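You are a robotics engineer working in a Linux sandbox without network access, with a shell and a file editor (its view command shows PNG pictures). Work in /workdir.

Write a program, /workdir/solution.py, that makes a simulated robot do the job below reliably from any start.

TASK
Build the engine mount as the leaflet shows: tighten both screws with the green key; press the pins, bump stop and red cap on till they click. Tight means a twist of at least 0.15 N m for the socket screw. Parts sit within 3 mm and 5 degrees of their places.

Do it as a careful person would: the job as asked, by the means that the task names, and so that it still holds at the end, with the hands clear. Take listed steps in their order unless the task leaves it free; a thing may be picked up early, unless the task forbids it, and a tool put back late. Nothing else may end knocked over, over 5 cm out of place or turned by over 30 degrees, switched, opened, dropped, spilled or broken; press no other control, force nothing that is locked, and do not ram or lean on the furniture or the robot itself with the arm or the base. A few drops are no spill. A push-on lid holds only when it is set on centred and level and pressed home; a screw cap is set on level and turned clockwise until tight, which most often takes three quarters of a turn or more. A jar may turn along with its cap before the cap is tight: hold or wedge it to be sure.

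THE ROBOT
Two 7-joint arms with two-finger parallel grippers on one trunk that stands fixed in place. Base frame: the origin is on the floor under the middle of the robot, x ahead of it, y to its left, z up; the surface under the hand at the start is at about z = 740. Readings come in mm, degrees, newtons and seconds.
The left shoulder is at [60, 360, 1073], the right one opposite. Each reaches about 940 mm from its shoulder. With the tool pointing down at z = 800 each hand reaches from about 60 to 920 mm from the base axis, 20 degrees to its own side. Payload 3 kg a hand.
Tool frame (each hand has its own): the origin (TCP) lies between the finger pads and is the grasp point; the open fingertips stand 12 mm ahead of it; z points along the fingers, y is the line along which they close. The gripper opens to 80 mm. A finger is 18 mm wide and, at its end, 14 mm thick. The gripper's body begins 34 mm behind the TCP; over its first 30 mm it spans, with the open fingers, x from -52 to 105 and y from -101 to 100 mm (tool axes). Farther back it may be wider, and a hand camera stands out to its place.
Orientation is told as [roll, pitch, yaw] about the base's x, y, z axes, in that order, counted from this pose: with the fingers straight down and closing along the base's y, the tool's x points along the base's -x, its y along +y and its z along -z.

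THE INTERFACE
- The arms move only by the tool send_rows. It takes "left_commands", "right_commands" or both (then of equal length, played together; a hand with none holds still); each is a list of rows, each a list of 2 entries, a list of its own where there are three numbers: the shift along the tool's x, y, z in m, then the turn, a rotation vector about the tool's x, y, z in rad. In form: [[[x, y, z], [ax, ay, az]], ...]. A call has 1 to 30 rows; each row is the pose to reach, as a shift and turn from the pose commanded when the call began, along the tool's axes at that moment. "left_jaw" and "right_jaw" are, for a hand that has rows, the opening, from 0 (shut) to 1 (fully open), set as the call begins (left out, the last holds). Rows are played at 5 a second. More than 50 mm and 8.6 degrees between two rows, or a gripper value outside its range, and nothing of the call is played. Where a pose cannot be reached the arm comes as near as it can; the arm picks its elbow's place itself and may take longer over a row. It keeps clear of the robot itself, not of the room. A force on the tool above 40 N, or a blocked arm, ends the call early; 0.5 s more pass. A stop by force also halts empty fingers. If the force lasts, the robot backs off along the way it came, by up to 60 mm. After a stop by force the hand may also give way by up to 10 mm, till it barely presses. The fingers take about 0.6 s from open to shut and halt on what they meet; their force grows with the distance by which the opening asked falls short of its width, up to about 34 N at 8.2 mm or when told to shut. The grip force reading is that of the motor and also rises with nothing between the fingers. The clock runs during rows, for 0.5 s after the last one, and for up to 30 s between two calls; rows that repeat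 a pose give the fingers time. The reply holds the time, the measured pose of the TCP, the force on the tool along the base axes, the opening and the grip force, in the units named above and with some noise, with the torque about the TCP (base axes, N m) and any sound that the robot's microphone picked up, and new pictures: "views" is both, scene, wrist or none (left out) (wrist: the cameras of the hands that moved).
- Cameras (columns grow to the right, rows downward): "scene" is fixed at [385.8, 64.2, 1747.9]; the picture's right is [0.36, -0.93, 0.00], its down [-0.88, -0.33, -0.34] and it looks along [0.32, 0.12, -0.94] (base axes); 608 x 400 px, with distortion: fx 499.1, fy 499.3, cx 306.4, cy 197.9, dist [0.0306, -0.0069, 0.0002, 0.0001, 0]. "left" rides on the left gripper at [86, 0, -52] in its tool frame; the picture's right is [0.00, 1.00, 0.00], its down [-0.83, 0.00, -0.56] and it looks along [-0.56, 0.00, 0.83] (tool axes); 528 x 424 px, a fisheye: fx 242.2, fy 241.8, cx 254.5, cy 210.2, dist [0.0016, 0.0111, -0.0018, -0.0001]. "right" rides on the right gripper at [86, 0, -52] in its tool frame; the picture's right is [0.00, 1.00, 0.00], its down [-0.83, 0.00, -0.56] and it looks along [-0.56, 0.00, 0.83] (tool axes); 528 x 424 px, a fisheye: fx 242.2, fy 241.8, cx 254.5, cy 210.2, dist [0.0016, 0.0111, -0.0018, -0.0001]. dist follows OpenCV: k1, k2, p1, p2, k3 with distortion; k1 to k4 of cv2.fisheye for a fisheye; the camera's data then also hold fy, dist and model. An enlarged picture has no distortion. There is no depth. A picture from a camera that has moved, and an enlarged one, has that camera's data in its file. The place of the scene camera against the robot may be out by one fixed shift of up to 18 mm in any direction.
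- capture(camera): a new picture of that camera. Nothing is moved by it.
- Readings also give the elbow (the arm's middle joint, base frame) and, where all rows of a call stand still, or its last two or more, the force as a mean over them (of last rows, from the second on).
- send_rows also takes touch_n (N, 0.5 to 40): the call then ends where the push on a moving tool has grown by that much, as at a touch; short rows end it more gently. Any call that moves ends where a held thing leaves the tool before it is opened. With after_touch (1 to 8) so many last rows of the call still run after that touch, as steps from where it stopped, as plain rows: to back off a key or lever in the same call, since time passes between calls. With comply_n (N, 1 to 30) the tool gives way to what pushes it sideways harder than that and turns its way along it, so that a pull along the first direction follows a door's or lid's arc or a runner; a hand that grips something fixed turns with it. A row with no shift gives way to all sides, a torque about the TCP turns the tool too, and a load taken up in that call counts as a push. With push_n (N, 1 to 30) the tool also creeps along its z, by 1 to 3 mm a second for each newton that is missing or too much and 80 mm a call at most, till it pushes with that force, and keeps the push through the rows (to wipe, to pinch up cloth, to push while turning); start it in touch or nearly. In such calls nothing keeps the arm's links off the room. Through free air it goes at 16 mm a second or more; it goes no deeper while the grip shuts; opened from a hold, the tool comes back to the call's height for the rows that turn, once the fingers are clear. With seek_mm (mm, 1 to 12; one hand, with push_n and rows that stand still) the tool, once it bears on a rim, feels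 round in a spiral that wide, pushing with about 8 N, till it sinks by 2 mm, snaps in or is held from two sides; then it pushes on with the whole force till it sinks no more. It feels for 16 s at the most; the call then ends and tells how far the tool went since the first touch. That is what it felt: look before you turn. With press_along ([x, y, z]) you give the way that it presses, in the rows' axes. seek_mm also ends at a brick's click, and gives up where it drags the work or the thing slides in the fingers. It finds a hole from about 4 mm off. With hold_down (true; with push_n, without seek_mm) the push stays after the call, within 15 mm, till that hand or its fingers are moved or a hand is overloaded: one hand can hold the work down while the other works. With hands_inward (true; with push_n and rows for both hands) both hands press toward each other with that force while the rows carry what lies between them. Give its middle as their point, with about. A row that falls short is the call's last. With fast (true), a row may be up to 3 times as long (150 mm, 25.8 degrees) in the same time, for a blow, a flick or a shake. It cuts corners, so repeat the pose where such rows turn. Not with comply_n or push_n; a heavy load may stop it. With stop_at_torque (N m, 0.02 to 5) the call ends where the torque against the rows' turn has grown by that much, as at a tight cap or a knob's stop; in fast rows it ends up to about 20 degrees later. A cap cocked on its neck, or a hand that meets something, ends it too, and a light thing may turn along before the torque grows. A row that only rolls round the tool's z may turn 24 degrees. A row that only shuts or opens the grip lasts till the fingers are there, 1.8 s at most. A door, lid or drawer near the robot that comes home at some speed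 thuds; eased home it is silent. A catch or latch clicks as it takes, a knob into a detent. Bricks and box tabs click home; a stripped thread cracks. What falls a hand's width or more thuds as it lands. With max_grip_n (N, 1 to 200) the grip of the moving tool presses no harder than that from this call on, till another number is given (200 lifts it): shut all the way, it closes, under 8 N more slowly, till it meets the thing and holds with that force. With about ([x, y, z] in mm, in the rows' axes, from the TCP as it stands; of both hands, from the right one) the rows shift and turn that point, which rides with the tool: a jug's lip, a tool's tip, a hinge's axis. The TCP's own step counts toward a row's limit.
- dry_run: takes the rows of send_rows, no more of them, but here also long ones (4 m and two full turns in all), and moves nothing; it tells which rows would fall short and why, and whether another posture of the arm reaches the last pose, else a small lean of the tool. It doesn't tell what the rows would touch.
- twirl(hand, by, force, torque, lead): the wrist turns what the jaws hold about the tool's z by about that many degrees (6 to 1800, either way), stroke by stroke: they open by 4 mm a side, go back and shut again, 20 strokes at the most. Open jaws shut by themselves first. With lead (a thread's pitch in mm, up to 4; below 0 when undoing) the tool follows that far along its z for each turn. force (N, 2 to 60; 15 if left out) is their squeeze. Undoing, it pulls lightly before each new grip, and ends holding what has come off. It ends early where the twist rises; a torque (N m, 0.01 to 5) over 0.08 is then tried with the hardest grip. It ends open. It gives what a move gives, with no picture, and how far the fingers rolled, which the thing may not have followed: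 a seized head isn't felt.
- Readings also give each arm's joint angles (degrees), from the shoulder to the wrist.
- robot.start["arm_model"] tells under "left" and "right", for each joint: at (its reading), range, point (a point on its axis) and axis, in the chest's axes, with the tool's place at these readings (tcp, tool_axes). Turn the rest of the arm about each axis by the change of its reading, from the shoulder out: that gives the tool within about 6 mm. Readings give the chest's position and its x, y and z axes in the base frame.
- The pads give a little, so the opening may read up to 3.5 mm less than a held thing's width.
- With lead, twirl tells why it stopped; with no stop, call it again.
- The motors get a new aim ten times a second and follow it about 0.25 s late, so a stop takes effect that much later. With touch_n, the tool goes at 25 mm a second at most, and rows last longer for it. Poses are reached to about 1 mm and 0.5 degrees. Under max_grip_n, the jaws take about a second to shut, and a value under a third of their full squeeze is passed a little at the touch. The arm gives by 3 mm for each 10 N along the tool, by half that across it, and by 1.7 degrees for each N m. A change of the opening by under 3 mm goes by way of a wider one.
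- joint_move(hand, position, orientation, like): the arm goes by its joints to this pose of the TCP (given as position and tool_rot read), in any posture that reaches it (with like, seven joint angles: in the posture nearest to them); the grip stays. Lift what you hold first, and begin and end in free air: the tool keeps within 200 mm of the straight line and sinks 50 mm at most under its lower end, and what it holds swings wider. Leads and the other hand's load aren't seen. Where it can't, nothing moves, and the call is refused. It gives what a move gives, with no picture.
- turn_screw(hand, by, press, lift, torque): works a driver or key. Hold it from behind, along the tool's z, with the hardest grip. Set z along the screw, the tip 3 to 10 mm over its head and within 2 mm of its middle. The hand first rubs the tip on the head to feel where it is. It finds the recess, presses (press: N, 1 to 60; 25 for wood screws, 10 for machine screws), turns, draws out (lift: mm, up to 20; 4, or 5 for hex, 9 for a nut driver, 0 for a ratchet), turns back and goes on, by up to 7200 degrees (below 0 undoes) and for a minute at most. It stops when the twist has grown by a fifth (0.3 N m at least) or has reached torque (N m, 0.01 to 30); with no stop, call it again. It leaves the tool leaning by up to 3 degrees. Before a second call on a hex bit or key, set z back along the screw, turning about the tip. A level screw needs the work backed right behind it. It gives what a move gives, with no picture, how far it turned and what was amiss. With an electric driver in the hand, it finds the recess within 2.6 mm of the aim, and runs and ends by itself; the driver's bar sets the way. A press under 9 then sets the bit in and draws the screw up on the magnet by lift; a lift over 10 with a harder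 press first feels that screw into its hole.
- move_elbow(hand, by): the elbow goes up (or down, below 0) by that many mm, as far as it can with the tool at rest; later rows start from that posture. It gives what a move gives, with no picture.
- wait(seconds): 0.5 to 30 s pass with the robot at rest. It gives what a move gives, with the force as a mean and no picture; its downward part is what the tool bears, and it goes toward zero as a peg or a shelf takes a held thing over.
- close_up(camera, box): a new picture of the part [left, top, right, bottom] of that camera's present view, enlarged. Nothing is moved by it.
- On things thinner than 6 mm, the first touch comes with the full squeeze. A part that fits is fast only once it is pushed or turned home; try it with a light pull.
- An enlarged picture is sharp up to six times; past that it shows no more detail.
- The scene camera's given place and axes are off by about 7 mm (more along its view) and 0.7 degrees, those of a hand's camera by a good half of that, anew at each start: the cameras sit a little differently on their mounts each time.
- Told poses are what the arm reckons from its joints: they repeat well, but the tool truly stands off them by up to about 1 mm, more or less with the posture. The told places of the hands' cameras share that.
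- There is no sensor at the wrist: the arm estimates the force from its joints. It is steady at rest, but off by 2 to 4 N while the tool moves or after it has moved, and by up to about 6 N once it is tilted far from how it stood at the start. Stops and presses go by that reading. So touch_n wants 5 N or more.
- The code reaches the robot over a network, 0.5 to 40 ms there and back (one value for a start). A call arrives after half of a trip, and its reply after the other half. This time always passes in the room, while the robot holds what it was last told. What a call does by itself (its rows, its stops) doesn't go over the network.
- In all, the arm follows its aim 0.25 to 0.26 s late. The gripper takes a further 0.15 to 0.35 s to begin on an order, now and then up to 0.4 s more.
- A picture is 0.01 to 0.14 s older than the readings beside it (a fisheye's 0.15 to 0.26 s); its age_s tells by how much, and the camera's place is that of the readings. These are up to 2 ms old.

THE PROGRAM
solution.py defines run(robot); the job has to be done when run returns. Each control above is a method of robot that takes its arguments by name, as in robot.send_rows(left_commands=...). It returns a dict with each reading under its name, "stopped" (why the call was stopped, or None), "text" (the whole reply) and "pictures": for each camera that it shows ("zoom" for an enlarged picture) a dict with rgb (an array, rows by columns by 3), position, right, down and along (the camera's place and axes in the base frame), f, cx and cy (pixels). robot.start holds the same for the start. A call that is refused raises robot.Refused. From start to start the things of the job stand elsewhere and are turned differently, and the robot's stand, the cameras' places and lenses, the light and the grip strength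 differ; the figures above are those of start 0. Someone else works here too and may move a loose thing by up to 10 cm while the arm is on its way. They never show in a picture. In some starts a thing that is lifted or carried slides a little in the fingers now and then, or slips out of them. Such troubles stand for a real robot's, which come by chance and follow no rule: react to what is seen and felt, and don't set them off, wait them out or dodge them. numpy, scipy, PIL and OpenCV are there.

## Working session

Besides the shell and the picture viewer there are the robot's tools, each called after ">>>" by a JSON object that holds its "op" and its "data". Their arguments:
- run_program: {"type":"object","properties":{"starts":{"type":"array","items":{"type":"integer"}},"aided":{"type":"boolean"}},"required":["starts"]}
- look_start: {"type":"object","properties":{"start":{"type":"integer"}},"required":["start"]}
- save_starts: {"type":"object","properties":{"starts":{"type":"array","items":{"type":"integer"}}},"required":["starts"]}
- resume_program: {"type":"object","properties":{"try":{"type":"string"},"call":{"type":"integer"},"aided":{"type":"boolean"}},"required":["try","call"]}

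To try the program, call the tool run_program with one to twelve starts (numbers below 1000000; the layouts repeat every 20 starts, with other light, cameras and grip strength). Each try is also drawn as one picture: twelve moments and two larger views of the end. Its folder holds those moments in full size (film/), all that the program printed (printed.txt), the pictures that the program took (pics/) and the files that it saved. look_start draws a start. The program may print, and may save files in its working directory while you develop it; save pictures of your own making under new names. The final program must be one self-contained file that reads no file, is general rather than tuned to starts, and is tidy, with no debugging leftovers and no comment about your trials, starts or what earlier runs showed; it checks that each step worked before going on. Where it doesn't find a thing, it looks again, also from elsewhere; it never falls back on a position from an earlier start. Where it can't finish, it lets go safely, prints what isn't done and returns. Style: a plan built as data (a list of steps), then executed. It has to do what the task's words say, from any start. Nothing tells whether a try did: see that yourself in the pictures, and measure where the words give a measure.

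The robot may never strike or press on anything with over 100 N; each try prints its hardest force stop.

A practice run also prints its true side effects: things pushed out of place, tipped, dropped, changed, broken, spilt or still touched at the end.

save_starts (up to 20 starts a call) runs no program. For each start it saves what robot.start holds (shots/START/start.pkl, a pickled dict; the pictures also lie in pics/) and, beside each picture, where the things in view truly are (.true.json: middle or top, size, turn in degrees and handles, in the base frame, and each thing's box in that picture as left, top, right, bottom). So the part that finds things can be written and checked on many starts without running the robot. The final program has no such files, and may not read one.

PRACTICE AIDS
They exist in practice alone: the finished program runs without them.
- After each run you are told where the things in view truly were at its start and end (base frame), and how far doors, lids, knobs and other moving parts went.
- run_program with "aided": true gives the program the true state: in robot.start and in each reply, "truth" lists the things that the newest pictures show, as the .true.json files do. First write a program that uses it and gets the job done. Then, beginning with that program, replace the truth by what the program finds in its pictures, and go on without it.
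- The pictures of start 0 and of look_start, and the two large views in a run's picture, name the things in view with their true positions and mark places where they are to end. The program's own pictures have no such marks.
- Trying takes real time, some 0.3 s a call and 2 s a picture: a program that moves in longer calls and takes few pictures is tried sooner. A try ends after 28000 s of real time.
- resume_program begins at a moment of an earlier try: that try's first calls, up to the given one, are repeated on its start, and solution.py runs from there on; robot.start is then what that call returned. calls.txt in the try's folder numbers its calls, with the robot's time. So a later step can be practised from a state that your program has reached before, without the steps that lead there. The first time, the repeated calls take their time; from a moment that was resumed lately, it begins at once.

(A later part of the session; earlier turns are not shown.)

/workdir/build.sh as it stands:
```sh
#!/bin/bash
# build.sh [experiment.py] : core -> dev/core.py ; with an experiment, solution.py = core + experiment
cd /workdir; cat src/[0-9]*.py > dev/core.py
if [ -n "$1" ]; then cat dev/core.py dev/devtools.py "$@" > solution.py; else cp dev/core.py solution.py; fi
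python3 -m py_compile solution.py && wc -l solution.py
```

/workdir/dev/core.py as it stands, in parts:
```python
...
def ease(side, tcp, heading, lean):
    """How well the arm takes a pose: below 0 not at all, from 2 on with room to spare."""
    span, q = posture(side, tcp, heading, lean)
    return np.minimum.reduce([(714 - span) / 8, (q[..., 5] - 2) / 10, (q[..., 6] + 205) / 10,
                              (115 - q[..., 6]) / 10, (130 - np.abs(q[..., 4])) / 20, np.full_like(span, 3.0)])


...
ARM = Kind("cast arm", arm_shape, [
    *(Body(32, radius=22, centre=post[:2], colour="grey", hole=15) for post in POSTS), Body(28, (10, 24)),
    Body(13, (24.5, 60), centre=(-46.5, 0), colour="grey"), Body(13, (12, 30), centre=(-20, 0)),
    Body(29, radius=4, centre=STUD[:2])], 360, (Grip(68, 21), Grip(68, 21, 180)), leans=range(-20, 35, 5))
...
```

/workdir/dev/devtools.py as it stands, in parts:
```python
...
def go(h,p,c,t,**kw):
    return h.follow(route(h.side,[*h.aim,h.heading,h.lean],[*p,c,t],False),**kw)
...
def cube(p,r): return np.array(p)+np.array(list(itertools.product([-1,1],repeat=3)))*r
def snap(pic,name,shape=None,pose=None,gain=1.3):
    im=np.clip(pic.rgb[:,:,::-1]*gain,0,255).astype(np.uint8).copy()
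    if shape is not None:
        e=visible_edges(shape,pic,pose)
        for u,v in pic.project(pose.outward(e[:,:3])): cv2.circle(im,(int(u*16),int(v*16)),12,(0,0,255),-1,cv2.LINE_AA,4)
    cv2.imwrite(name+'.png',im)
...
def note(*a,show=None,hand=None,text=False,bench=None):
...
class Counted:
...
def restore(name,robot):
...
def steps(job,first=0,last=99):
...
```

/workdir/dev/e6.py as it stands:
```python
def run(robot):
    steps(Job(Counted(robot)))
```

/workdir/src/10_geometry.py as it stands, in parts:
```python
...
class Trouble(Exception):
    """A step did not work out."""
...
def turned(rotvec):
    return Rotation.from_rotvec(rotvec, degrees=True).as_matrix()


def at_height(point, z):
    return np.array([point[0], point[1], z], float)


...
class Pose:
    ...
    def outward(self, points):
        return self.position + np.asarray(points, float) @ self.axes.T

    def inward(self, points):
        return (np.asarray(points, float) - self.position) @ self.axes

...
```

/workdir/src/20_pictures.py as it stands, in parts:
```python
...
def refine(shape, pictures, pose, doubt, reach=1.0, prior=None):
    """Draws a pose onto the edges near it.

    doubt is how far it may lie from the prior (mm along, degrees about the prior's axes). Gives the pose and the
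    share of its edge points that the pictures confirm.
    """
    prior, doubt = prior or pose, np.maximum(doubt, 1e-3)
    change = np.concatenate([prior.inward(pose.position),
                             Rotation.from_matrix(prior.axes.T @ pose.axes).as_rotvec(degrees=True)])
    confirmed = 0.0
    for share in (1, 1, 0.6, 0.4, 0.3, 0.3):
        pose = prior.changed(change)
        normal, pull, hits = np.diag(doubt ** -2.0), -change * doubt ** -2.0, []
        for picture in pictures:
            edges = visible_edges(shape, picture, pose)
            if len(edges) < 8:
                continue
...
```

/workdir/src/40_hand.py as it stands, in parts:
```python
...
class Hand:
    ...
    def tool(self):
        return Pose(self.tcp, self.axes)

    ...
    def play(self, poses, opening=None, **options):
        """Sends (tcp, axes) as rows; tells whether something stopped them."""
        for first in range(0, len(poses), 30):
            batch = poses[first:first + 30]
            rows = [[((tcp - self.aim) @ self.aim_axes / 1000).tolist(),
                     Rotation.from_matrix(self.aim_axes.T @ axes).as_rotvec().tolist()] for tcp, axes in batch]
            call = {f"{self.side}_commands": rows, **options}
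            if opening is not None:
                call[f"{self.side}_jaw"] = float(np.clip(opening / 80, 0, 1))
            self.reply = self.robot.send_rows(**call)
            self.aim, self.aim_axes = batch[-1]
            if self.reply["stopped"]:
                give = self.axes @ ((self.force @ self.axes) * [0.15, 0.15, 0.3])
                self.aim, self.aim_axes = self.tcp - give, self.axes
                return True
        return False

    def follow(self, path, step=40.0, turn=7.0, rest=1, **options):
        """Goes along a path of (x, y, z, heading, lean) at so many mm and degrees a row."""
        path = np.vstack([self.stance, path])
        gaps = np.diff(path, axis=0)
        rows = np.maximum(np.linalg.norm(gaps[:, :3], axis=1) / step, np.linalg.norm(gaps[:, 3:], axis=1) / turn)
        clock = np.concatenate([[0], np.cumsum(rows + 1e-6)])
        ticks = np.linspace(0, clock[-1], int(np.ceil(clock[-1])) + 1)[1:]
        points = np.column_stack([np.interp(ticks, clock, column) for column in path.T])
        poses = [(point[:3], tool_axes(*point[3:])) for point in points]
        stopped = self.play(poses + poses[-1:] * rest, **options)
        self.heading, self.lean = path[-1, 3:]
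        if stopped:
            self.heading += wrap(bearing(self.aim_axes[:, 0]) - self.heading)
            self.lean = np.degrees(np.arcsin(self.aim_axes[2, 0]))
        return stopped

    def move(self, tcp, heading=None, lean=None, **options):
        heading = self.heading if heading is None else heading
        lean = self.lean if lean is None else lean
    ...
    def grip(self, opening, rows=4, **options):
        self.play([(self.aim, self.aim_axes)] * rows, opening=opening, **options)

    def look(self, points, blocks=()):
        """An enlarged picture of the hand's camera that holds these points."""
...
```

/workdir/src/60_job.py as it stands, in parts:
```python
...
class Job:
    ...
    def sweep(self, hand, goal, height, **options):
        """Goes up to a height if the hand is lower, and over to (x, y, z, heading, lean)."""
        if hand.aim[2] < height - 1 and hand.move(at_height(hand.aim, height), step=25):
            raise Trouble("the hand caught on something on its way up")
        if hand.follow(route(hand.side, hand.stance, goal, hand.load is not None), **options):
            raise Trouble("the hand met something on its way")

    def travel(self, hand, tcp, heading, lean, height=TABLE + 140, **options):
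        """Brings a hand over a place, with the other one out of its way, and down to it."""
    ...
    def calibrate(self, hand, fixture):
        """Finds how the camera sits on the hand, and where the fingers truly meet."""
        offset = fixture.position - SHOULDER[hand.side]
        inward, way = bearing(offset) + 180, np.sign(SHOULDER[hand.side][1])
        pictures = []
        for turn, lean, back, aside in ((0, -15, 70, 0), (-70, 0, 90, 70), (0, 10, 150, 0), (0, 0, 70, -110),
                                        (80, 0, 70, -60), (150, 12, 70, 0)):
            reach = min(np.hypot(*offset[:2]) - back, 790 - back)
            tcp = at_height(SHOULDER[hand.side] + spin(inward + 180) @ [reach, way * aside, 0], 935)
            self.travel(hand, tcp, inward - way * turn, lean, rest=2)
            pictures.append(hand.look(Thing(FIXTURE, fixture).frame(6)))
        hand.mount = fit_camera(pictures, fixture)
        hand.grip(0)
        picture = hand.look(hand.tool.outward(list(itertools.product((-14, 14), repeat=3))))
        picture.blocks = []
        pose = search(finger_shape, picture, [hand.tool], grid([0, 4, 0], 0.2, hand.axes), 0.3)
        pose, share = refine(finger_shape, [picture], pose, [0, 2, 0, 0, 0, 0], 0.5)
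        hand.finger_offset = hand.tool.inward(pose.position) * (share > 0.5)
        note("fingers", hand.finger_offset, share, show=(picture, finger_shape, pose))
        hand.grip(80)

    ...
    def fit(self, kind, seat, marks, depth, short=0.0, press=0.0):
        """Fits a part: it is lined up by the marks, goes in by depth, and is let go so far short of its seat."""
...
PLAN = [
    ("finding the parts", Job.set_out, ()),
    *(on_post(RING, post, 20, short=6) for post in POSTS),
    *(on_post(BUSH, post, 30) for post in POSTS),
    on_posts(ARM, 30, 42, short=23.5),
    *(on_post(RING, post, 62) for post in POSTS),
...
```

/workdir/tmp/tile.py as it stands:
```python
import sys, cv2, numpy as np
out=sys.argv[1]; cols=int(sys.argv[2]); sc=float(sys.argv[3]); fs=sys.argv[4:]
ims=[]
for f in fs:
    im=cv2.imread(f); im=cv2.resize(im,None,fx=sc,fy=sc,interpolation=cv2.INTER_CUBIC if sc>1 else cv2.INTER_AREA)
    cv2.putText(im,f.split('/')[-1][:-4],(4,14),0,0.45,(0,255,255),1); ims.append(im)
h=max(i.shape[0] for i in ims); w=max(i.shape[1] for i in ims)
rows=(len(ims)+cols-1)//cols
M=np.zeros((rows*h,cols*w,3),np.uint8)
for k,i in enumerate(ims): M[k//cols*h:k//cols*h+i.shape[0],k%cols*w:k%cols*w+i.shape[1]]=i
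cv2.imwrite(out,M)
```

View /workdir/tmp/a.png

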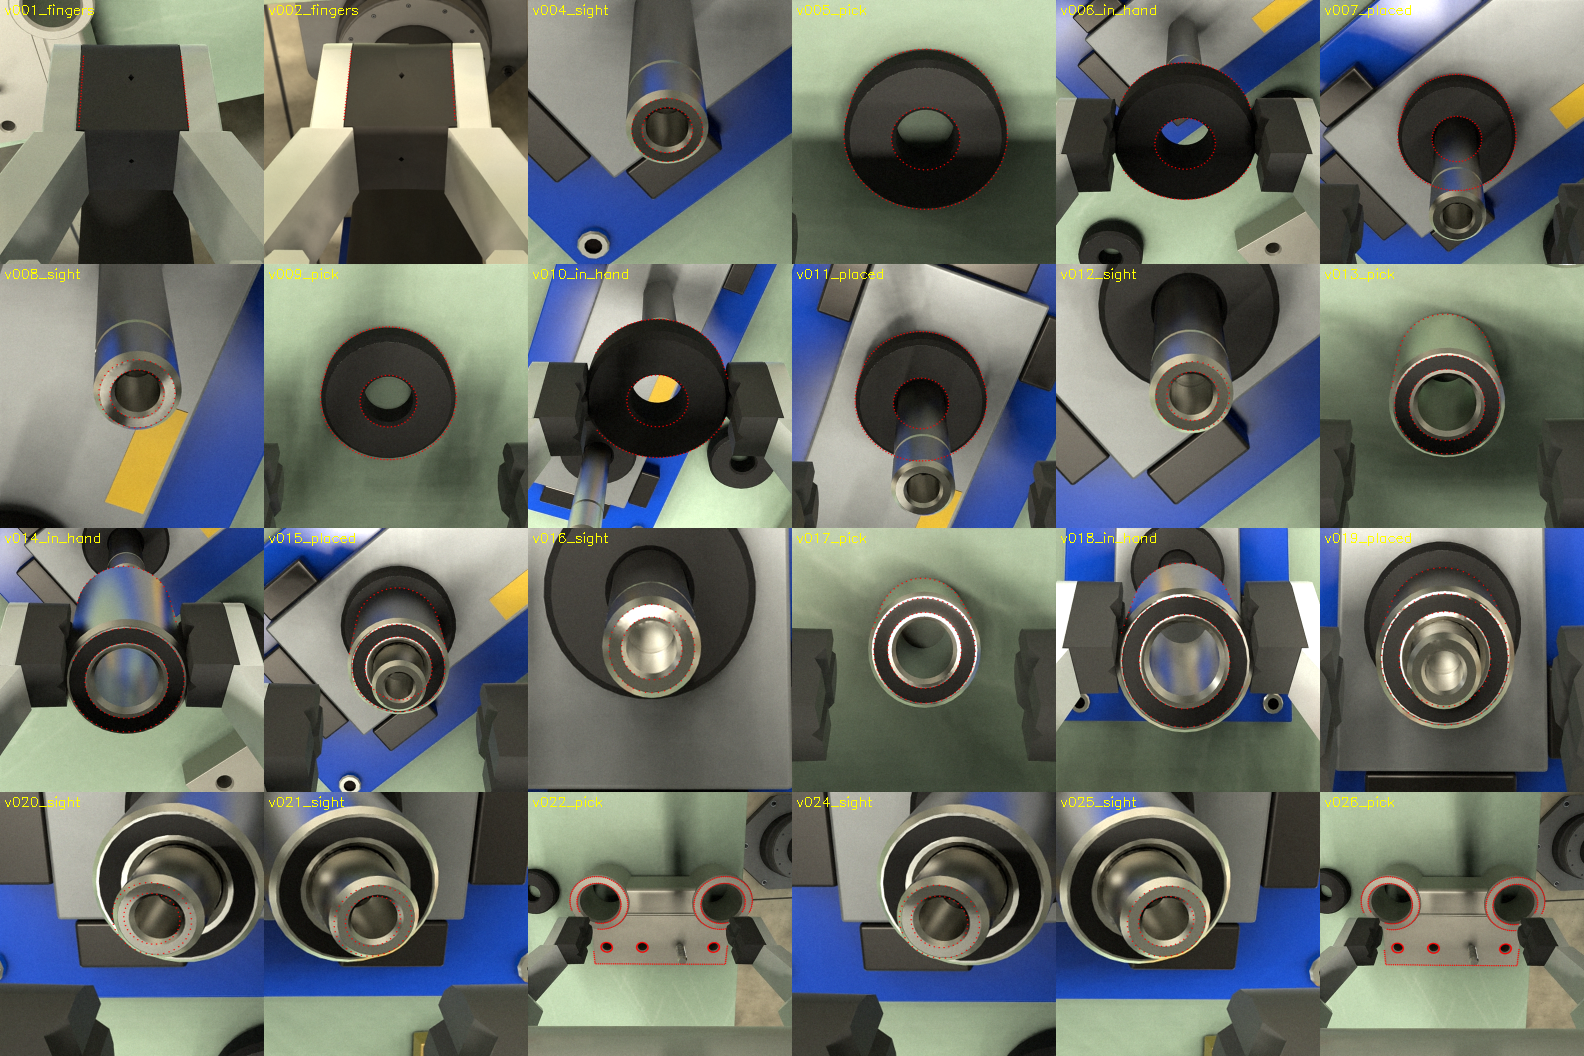

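```bash
cd /workdir && python3 - <<'E'
s=open('src/40_hand.py').read()
a=s.index("            self.reply = self.robot.send_rows(**call)"); b=s.index("    def follow(")
s=s[:a]+'''            self.reply = self.robot.send_rows(**call)
            if self.reply["stopped"]:
                self.take_up(batch)
                return True
            self.aim, self.aim_axes = batch[-1]
        return False

    def take_up(self, poses):
        """Reckons the commanded pose after these rows were stopped."""
        if "on the row's line" in self.reply["stopped"]:
            poses = [(self.aim, self.aim_axes), *poses]
            shares = np.linspace(0, 1, 21)
            between = [(tcp + share * (next_tcp - tcp), axes @ turned(share * rotation_vector(axes.T @ next_axes)))
                       for (tcp, axes), (next_tcp, next_axes) in zip(poses, poses[1:]) for share in shares]
            tcp, axes = self.tcp, self.axes
            self.aim, self.aim_axes = min(between, key=lambda pose: np.linalg.norm(pose[0] - tcp)
                                          + 2 * np.linalg.norm(rotation_vector(pose[1].T @ axes)))
        else:
            self.aim, self.aim_axes = self.tcp - self.axes @ ((self.force @ self.axes) * [0.15, 0.15, 0.3]), self.axes

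    def recentre(self, share=0.4):
        """In free air: draws the reckoned command toward the measured pose, so that errors don't add up."""
        self.aim = self.aim + share * (self.tcp - self.aim)
        self.aim_axes = self.aim_axes @ turned(share * rotation_vector(self.aim_axes.T @ self.axes))

'''+s[b:]
s=s.replace("Rotation.from_matrix(self.aim_axes.T @ axes).as_rotvec().tolist()]","np.radians(rotation_vector(self.aim_axes.T @ axes)).tolist()]")
open('src/40_hand.py','w').write(s)
s=open('src/10_geometry.py').read()
s=s.replace('''def at_height(''','''def rotation_vector(matrix):
    return Rotation.from_matrix(matrix).as_rotvec(degrees=True)


def at_height(''')
open('src/10_geometry.py','w').write(s)
s=open('src/20_pictures.py').read()
s=s.replace('''    change = np.concatenate([prior.inward(pose.position),
                             Rotation.from_matrix(prior.axes.T @ pose.axes).as_rotvec(degrees=True)])''','''    change = np.concatenate([prior.inward(pose.position), rotation_vector(prior.axes.T @ pose.axes)])''')
open('src/20_pictures.py','w').write(s)
s=open('src/60_job.py').read()
s=s.replace('''            raise Trouble("the hand met something on its way")
''','''            raise Trouble("the hand met something on its way")
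        hand.recentre()
''')
s=s.replace("hand.tool.inward(pose.position) * (share > 0.5)","hand.tool.inward(pose.position) * (share > 0.35)")
open('src/60_job.py','w').write(s)
E
cat > dev/e7.py <<'E'
def run(robot):
    job=restore('/workdir/runs/012_start2/state5.pkl',Counted(robot))
    try: Job.fit(job,*PLAN[5][2])
    except Trouble as e: note(e)
    h=job.hands['right']; note('stop',hand=h,text=True)
    arm=[t for t in job.bench.things if t.kind is ARM][0]
    note('rel',arm.pose.inward(h.tcp),arm.pose.axes.T@h.axes)
    snap(h.look(cube(arm.pose.outward([0,45,32]),26)),'a1'); snap(h.look(cube(arm.pose.outward([0,-45,32]),26)),'a2')
    o=job.hands['left']; go(o,[590,130,900],270,-10); 
    snap(o.look(cube(arm.pose.outward([0,0,32]),60)),'a3')
E
./build.sh dev/e7.py
```

```text
1277 solution.py
```

>>> {"op": "resume_program", "data": {"try": "012_start2", "call": 148}}

```text
start 2: the program ran to its end; ended at 340 s after 30 calls; force stops 0; side effects: none; picture: runs/013_start2/film.png
truly, at the start (base frame, mm): rubber ring middle [733.0, -119.0, 745.0], turned -80.0 degrees; rubber ring middle [729.0, 18.0, 745.0], turned 64.0 degrees; rubber ring middle [635.0, 195.0, 745.0], turned 79.0 degrees; rubber ring middle [662.0, 120.0, 745.0], turned -23.0 degrees; mount bush middle [767.0, 94.0, 756.0], turned -23.0 degrees; mount bush middle [821.0, 84.0, 756.0], turned -60.0 degrees; cast mount arm middle [624.0, -91.0, 756.0], turned 177.0 degrees; ribbed top plate middle [684.0, -268.0, 748.0], turned -176.0 degrees; socket screw middle [714.0, -341.0, 754.0], turned -90.0 degrees; socket screw middle [714.0, -385.0, 754.0], turned -90.0 degrees; locating pin middle [714.0, -429.0, 761.0], turned -90.0 degrees; locating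 pin middle [762.0, -385.0, 761.0], turned -90.0 degrees; orange bump stop middle [762.0, -341.0, 761.0], turned -90.0 degrees; red thread cap middle [809.0, -550.0, 750.0], turned -139.0 degrees; green plug middle [770.0, 283.0, 763.0], turned 90.0 degrees; green plug middle [770.0, 337.0, 763.0], turned 90.0 degrees
truly, at the end (base frame, mm): rubber ring middle [733.0, -119.0, 745.0], turned -80.0 degrees; rubber ring middle [818.0, -205.0, 765.0], turned -116.0 degrees; rubber ring middle [818.0, -115.0, 765.0], turned 38.0 degrees; rubber ring middle [662.0, 120.0, 745.0], turned -23.0 degrees; mount bush middle [818.0, -115.0, 786.0], turned -86.0 degrees; mount bush middle [818.0, -205.0, 786.0], turned 0.0 degrees; cast mount arm middle [791.0, -160.0, 802.0], turned -90.0 degrees; ribbed top plate middle [684.0, -268.0, 748.0], turned -176.0 degrees; socket screw middle [714.0, -341.0, 754.0], turned -90.0 degrees; socket screw middle [714.0, -385.0, 754.0], turned -90.0 degrees; locating pin middle [714.0, -429.0, 761.0], turned -90.0 degrees; locating pin middle [762.0, -385.0, 761.0], turned -90.0 degrees; orange bump stop middle [762.0, -341.0, 761.0], turned -90.0 degrees; red thread cap middle [809.0, -550.0, 750.0], turned -139.0 degrees; mount foot middle [818.0, -159.0, 782.0], turned -90.0 degrees; green t-handle key middle [858.0, -380.0, 792.0], turned -90.0 degrees
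```

```bash
cd /workdir/runs/013_start2; cut -c1-260 log.txt; python3 ../../tmp/tile.py /workdir/tmp/a.png 4 0.7 $(ls v*.png | tail -3) a3.png
```

```text
[148] choose cast arm 1.40 <r c267 t20 w68 tip21 1.00> <r c360 t20 w68 tip21 1.00>
[157] sight [ 819.53 -114.91  812.01] [0.34 0.32 0.01] 0.75 #1
[157] sight [ 819.55 -204.8   812.15] [0.21 0.43 0.15] 0.71 #2
[161] pick cast arm right 266.74 20 [ 623.18 -116.59  740.  ] [-0.41 -0.24 -0.  ] 0.74 free z -0.28 #3
[164] gripped | p=[ 624.4 -115.5  777.9] F=[-2.   0.8  5.3] M=[-0.03 -0.58  0.16] w=67.3 q=[ 18  42  10 101 -32  51 -38] 
[168] in hand [11.84  0.27 -1.14] [  0.28 -12.55  -0.25] 0.38 #4
[171] lowered [ 0.64 -0.19 23.93] | p=[ 807.3 -159.8  833.5] F=[ 3.7  0.2 -0.3] M=[-0.02  0.03  0.07] w=66.2 q=[  -4   53   24   83  -43   32 -138] 
[174] placed [-2.77  3.5  -0.  ] 0.15 #5
[174] stop | p=[ 806.8 -159.1  876.4] F=[-0.4 -1.3 -1.3] M=[ 0.22 -0.15  0.09] w=73.1 q=[  -6   49   26   85  -41   36 -140] 
[174] rel [-12.74   0.76 106.32] [[ 0.94  0.    0.34]
 [ 0.   -1.    0.  ]
 [ 0.34  0.   -0.94]]
```

View /workdir/tmp/a.png

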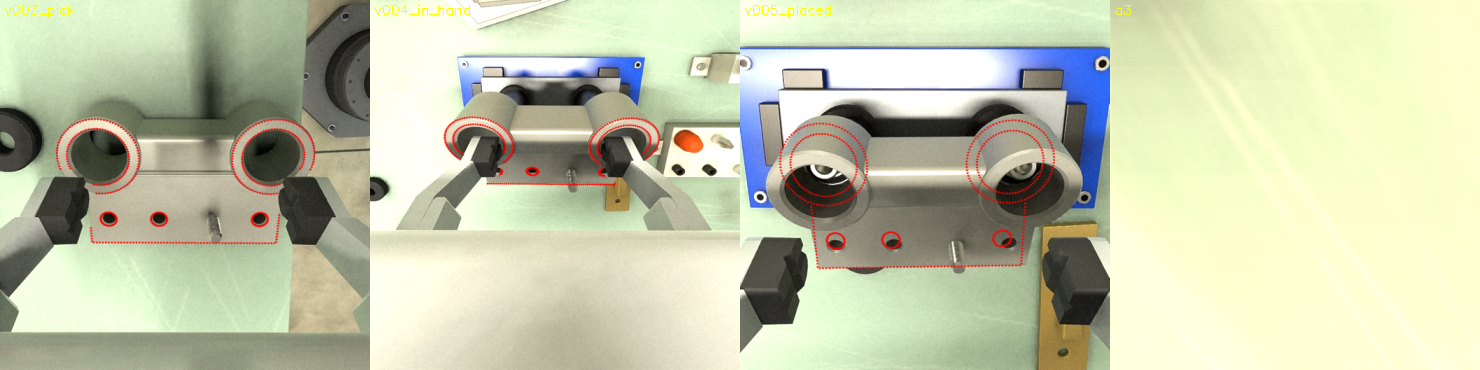

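```bash
cd /workdir
cd dev; cat > t8.py <<'E'
from view import *
ts=np.arange(-30,50,5)
print('      ',' '.join(f'{t:4d}' for t in ts))
for side,f in (('right',(818,-110)),('right',(818,-60)),('right',(818,-10)),('left',(818,40)),('right',(868,-60))):
    sg=1 if side=='right' else -1
    for name,dy,c in (('web',0,90),('web',0,270),('eye',-45,415),('eye',-45,55),('eye',-45,70),('eye',-45,90),('eye',-45,235),('eye',-45,305)):
        cc=c if sg>0 else 360-c
        e=np.min([ease(side,[f[0],f[1]+sg*dy,z],cc+0*ts,ts) for z in (800,885)],axis=0)
        if e.max()>0.2: print(side[0],f,name,f'{c:3d}',' '.join(f'{v:4.1f}' if v>0 else '   .' for v in e))
E
python3 t8.py
```

```text
        -30  -25  -20  -15  -10   -5    0    5   10   15   20   25   30   35   40   45
r (818, -110) web  90    .    .    .    .    .    .  0.1  0.7  1.3  1.7  2.1  2.3  2.5  2.5  2.5  2.4
r (818, -110) web 270  2.5  2.3  2.1  1.7  1.3  0.7  0.1    .    .    .    .    .    .    .    .    .
r (818, -110) eye  55    .    .    .    .    .    .    .    .    .    .    .    .  0.6  1.5  2.4  2.7
r (818, -110) eye  70    .    .    .    .    .    .    .    .    .  0.1  0.7  1.3  1.9  2.6  3.0  3.0
r (818, -110) eye  90    .    .    .    .  0.4  0.6  1.0  1.3  1.7  2.1  2.5  2.9  3.0  3.0  3.0  3.0
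r (818, -110) eye 235  2.6  2.9  3.0  3.0  3.0  3.0  1.7  0.0    .    .    .    .    .    .    .    .
r (818, -110) eye 305    .    .    .    .  0.1  0.9  1.7  2.4  3.0  3.0  3.0  3.0  3.0  3.0  3.0  3.0
r (818, -60) web  90    .    .    .    .    .    .    .    .    .    .  0.5  0.8  1.1  1.3  1.4  1.4
r (818, -60) web 270  1.1  0.8  0.5    .    .    .    .    .    .    .    .    .    .    .    .    .
r (818, -60) eye  55    .    .    .    .    .    .    .    .    .    .    .    .  0.0  0.9  1.9  2.4
r (818, -60) eye  70    .    .    .    .    .    .    .    .    .    .  0.2  0.8  1.4  2.1  2.8  3.0
r (818, -60) eye  90    .    .    .    .    .    .    .  0.5  1.1  1.6  1.9  2.2  2.3  2.4  2.4  2.3
r (818, -60) eye 235  2.6  2.9  3.0  3.0  3.0  1.6    .    .    .    .    .    .    .    .    .    .
r (818, -60) eye 305    .    .    .    .    .    .    .  0.5  1.0  1.3  1.6  1.8  1.9  2.0  1.9  1.8
r (818, -10) eye  55    .    .    .    .    .    .    .    .    .    .    .    .    .  0.3  1.3  2.2
r (818, -10) eye  70    .    .    .    .    .    .    .    .    .    .    .  0.3  0.9  1.6  2.4  3.0
r (818, -10) eye  90    .    .    .    .    .    .    .    .    .    .  0.3  0.7  0.9  1.1  1.2  1.2
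r (818, -10) eye 235  2.6  3.0  3.0  2.6  1.1    .    .    .    .    .    .    .    .    .    .    .
l (818, 40) web  90    .    .    .    .    .    .    .    .    .    .    .  0.1  0.5  0.7  0.8  0.8
l (818, 40) web 270  0.5  0.1    .    .    .    .    .    .    .    .    .    .    .    .    .    .
l (818, 40) eye  55    .    .    .    .    .    .    .    .    .    .    .    .    .  0.7  1.7  2.3
l (818, 40) eye  70    .    .    .    .    .    .    .    .    .    .    .  0.6  1.2  1.9  2.7  3.0
l (818, 40) eye  90    .    .    .    .    .    .    .    .  0.4  0.9  1.3  1.6  1.8  1.9  2.0  1.9
l (818, 40) eye 235  2.6  2.9  3.0  3.0  2.4  0.8    .    .    .    .    .    .    .    .    .    .
l (818, 40) eye 305    .    .    .    .    .    .    .    .  0.0  0.4  0.7  0.8  0.9  0.9  0.9  0.7
r (868, -60) eye  55    .    .    .    .    .    .    .    .    .    .    .    .    .  0.2  1.0  2.0
r (868, -60) eye  70    .    .    .    .    .    .    .    .    .    .    .    .    .  0.5  0.9  1.2
r (868, -60) eye 235  1.8  1.0    .    .    .    .    .    .    .    .    .    .    .    .    .    .
```

```bash
cd /workdir && cat build.sh && wc -l src/*.py && cat src/10_geometry.py
```

```text
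#!/bin/bash
# build.sh [experiment.py] : core -> dev/core.py ; with an experiment, solution.py = core + experiment
cd /workdir; cat src/[0-9]*.py > dev/core.py
if [ -n "$1" ]; then cat dev/core.py dev/devtools.py "$@" > solution.py; else cp dev/core.py solution.py; fi
python3 -m py_compile solution.py && wc -l solution.py
  159 src/10_geometry.py
  221 src/20_pictures.py
  181 src/30_shapes.py
  122 src/40_hand.py
   91 src/45_plan.py
  100 src/50_survey.py
  309 src/60_job.py
 1183 total
import itertools
from dataclasses import dataclass, field, replace
from functools import cached_property

import cv2
import numpy as np
from scipy import ndimage
from scipy.optimize import least_squares
from scipy.spatial.transform import Rotation

UP = np.array([0.0, 0.0, 1.0])
TABLE = 740.0
SHOULDER = {"left": np.array([60.0, 360.0, 1073.0]), "right": np.array([60.0, -360.0, 1073.0])}


class Trouble(Exception):
    """A step did not work out."""


# ---------------------------------------------------------------- geometry

def unit(v):
    return v / np.linalg.norm(v, axis=-1, keepdims=True)


def dot(a, b):
    return (a * b).sum(-1)


def wrap(angle, period=360.0):
    return (angle + period / 2) % period - period / 2


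def bearing(v):
    return np.degrees(np.arctan2(v[..., 1], v[..., 0]))


def spin(degrees):
    """The rotation about the vertical."""
    return Rotation.from_euler("z", degrees, degrees=True).as_matrix()


def turned(rotvec):
    return Rotation.from_rotvec(rotvec, degrees=True).as_matrix()


def rotation_vector(matrix):
    return Rotation.from_matrix(matrix).as_rotvec(degrees=True)


def at_height(point, z):
    return np.array([point[0], point[1], z], float)


@dataclass
class Pose:
    position: np.ndarray
    axes: np.ndarray = field(default_factory=lambda: np.eye(3))

    def outward(self, points):
        return self.position + np.asarray(points, float) @ self.axes.T

    def inward(self, points):
        return (np.asarray(points, float) - self.position) @ self.axes

    def carrying(self, inner):
        """A pose given in this frame, in the frame around it."""
        return Pose(self.outward(inner.position), self.axes @ inner.axes)

    def relative(self, outer):
        """A pose given in the frame around this one, in this frame."""
        return Pose(self.inward(outer.position), self.axes.T @ outer.axes)

    def changed(self, change):
        return self.carrying(Pose(change[:3], turned(change[3:])))

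    def spun(self, degrees):
        return Pose(self.position, self.axes @ spin(degrees))

    def at(self, point):
        """The pose of a point of this frame."""
        return Pose(self.outward(point), self.axes)

    @property
    def yaw(self):
        return float(bearing(self.axes[:, 0]))

    @property
    def tilt(self):
        return float(np.degrees(np.arccos(np.clip(self.axes[2, 2], -1, 1))))


def tool_axes(heading, lean):
    """Tool axes (columns) with level jaws: the camera lies toward the heading, and the fingers lean that way."""
    heading, lean = np.broadcast_arrays(np.radians(heading), np.radians(lean))
    way = np.stack([np.cos(heading), np.sin(heading), np.zeros_like(heading)], -1)
    cos, sin = np.cos(lean)[..., None], np.sin(lean)[..., None]
    x, z = way * cos + UP * sin, way * sin - UP * cos
    return np.stack([x, np.cross(z, x), z], -1)


def posture(side, tcp, heading, lean):
    """The wrist's distance from the shoulder and the joint angles, with the elbow at its highest."""
    upper, fore, wrist_offset, tool_length = 326.6, 392.8, 88.0, 207.0
    tcp, heading = np.asarray(tcp, float), np.asarray(heading, float)
    if side == "left":
        tcp, heading = tcp * [1, -1, 1], 360 - heading
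    axes = tool_axes(heading, lean)
    x, z = axes[..., 0], axes[..., 2]
    flange = tcp - SHOULDER["right"] - tool_length * z
    forearm, out = unit(flange * [1, 1, 0]) + 0.3 * UP, 0.0
    for _ in range(12):
        out = unit(out + 2 * (forearm - dot(forearm, z)[..., None] * z))
        wrist = flange - wrist_offset * out
        span = np.linalg.norm(wrist, axis=-1)
        radial, rise = unit(wrist * [1, 1, 0]), np.arcsin(wrist[..., 2] / span)
        at_wrist = np.arccos(np.clip((span ** 2 + fore ** 2 - upper ** 2) / (2 * span * fore), -1, 1))
        slope = rise - at_wrist - np.radians(12.1)
        forearm = radial * np.cos(slope)[..., None] + UP * np.sin(slope)[..., None]
    at_shoulder = np.arccos(np.clip((span ** 2 + upper ** 2 - fore ** 2) / (2 * span * upper), -1, 1))
    elbow_axis, wrist_axis = np.cross(UP, radial), np.cross(out, z)
    q1 = bearing(radial)
    q2 = 75.4 - np.degrees(rise + at_shoulder)
    q4 = 90 - np.degrees(slope) - q2
    q5 = np.degrees(np.arctan2(dot(np.cross(elbow_axis, wrist_axis), forearm), dot(elbow_axis, wrist_axis)))
    q6 = np.degrees(np.arctan2(dot(forearm, out), dot(forearm, z)))
    q7 = np.degrees(np.arctan2(dot(np.cross(x, out), z), -dot(out, x)))
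    q7 = q1 + 180 - heading + wrap(q7 - (q1 + 180 - heading))
    return span, np.stack([q1, q2, 0 * q1, q4, q5, q6, q7], -1)


def ease(side, tcp, heading, lean):
    """How well the arm takes a pose: below 0 not at all, from 2 on with room to spare."""
    span, q = posture(side, tcp, heading, lean)
    return np.minimum.reduce([(714 - span) / 8, (q[..., 5] - 2) / 10, (q[..., 6] + 205) / 10,
                              (115 - q[..., 6]) / 10, (130 - np.abs(q[..., 4])) / 20, np.full_like(span, 3.0)])


def route(side, start, goal, loaded):
    """The easiest sweep about the shoulder between two (x, y, z, heading, lean); a loaded hand keeps its lean."""
    def polar(stance):
        offset = stance[:3] - SHOULDER[side]
        return np.array([np.hypot(*offset[:2]), bearing(offset), stance[2], stance[3] - bearing(offset), stance[4]])

    first, last = polar(np.asarray(start, float)), polar(np.asarray(goal, float))
    corners = [np.linspace(first, last, 4)]
    for reach in (first[0], last[0], *range(560, 830, 30)):
        for lean in (first[4], last[4]) + (() if loaded else (0, 10, -10)):
            corners.append(np.linspace(first, last, 4))
            corners[-1][1:3, 0], corners[-1][1:3, 3], corners[-1][1:3, 4] = reach, (first[3], last[3]), lean
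    corners = np.array(corners)
    shares = np.linspace(0, 1, 13)[1:, None]
    paths = np.concatenate([corners[:, [i]] + shares * (corners[:, [i + 1]] - corners[:, [i]]) for i in range(3)], 1)
    reach, angle, z, heading, lean = np.moveaxis(paths, -1, 0)
    x, y = SHOULDER[side][:2, None, None] + reach * [np.cos(np.radians(angle)), np.sin(np.radians(angle))]
    eases = np.minimum(ease(side, np.stack([x, y, z], -1), heading + angle, lean), 1.5)
    detour = np.abs(np.diff(corners, axis=1)).sum(1) @ [0.0005, 0, 0, 0, 0.002]
    best = int(np.argmax(eases.min(1) + 0.3 * eases.mean(1) - detour))
    return np.stack([x, y, z, heading + angle, lean], -1)[best]
```

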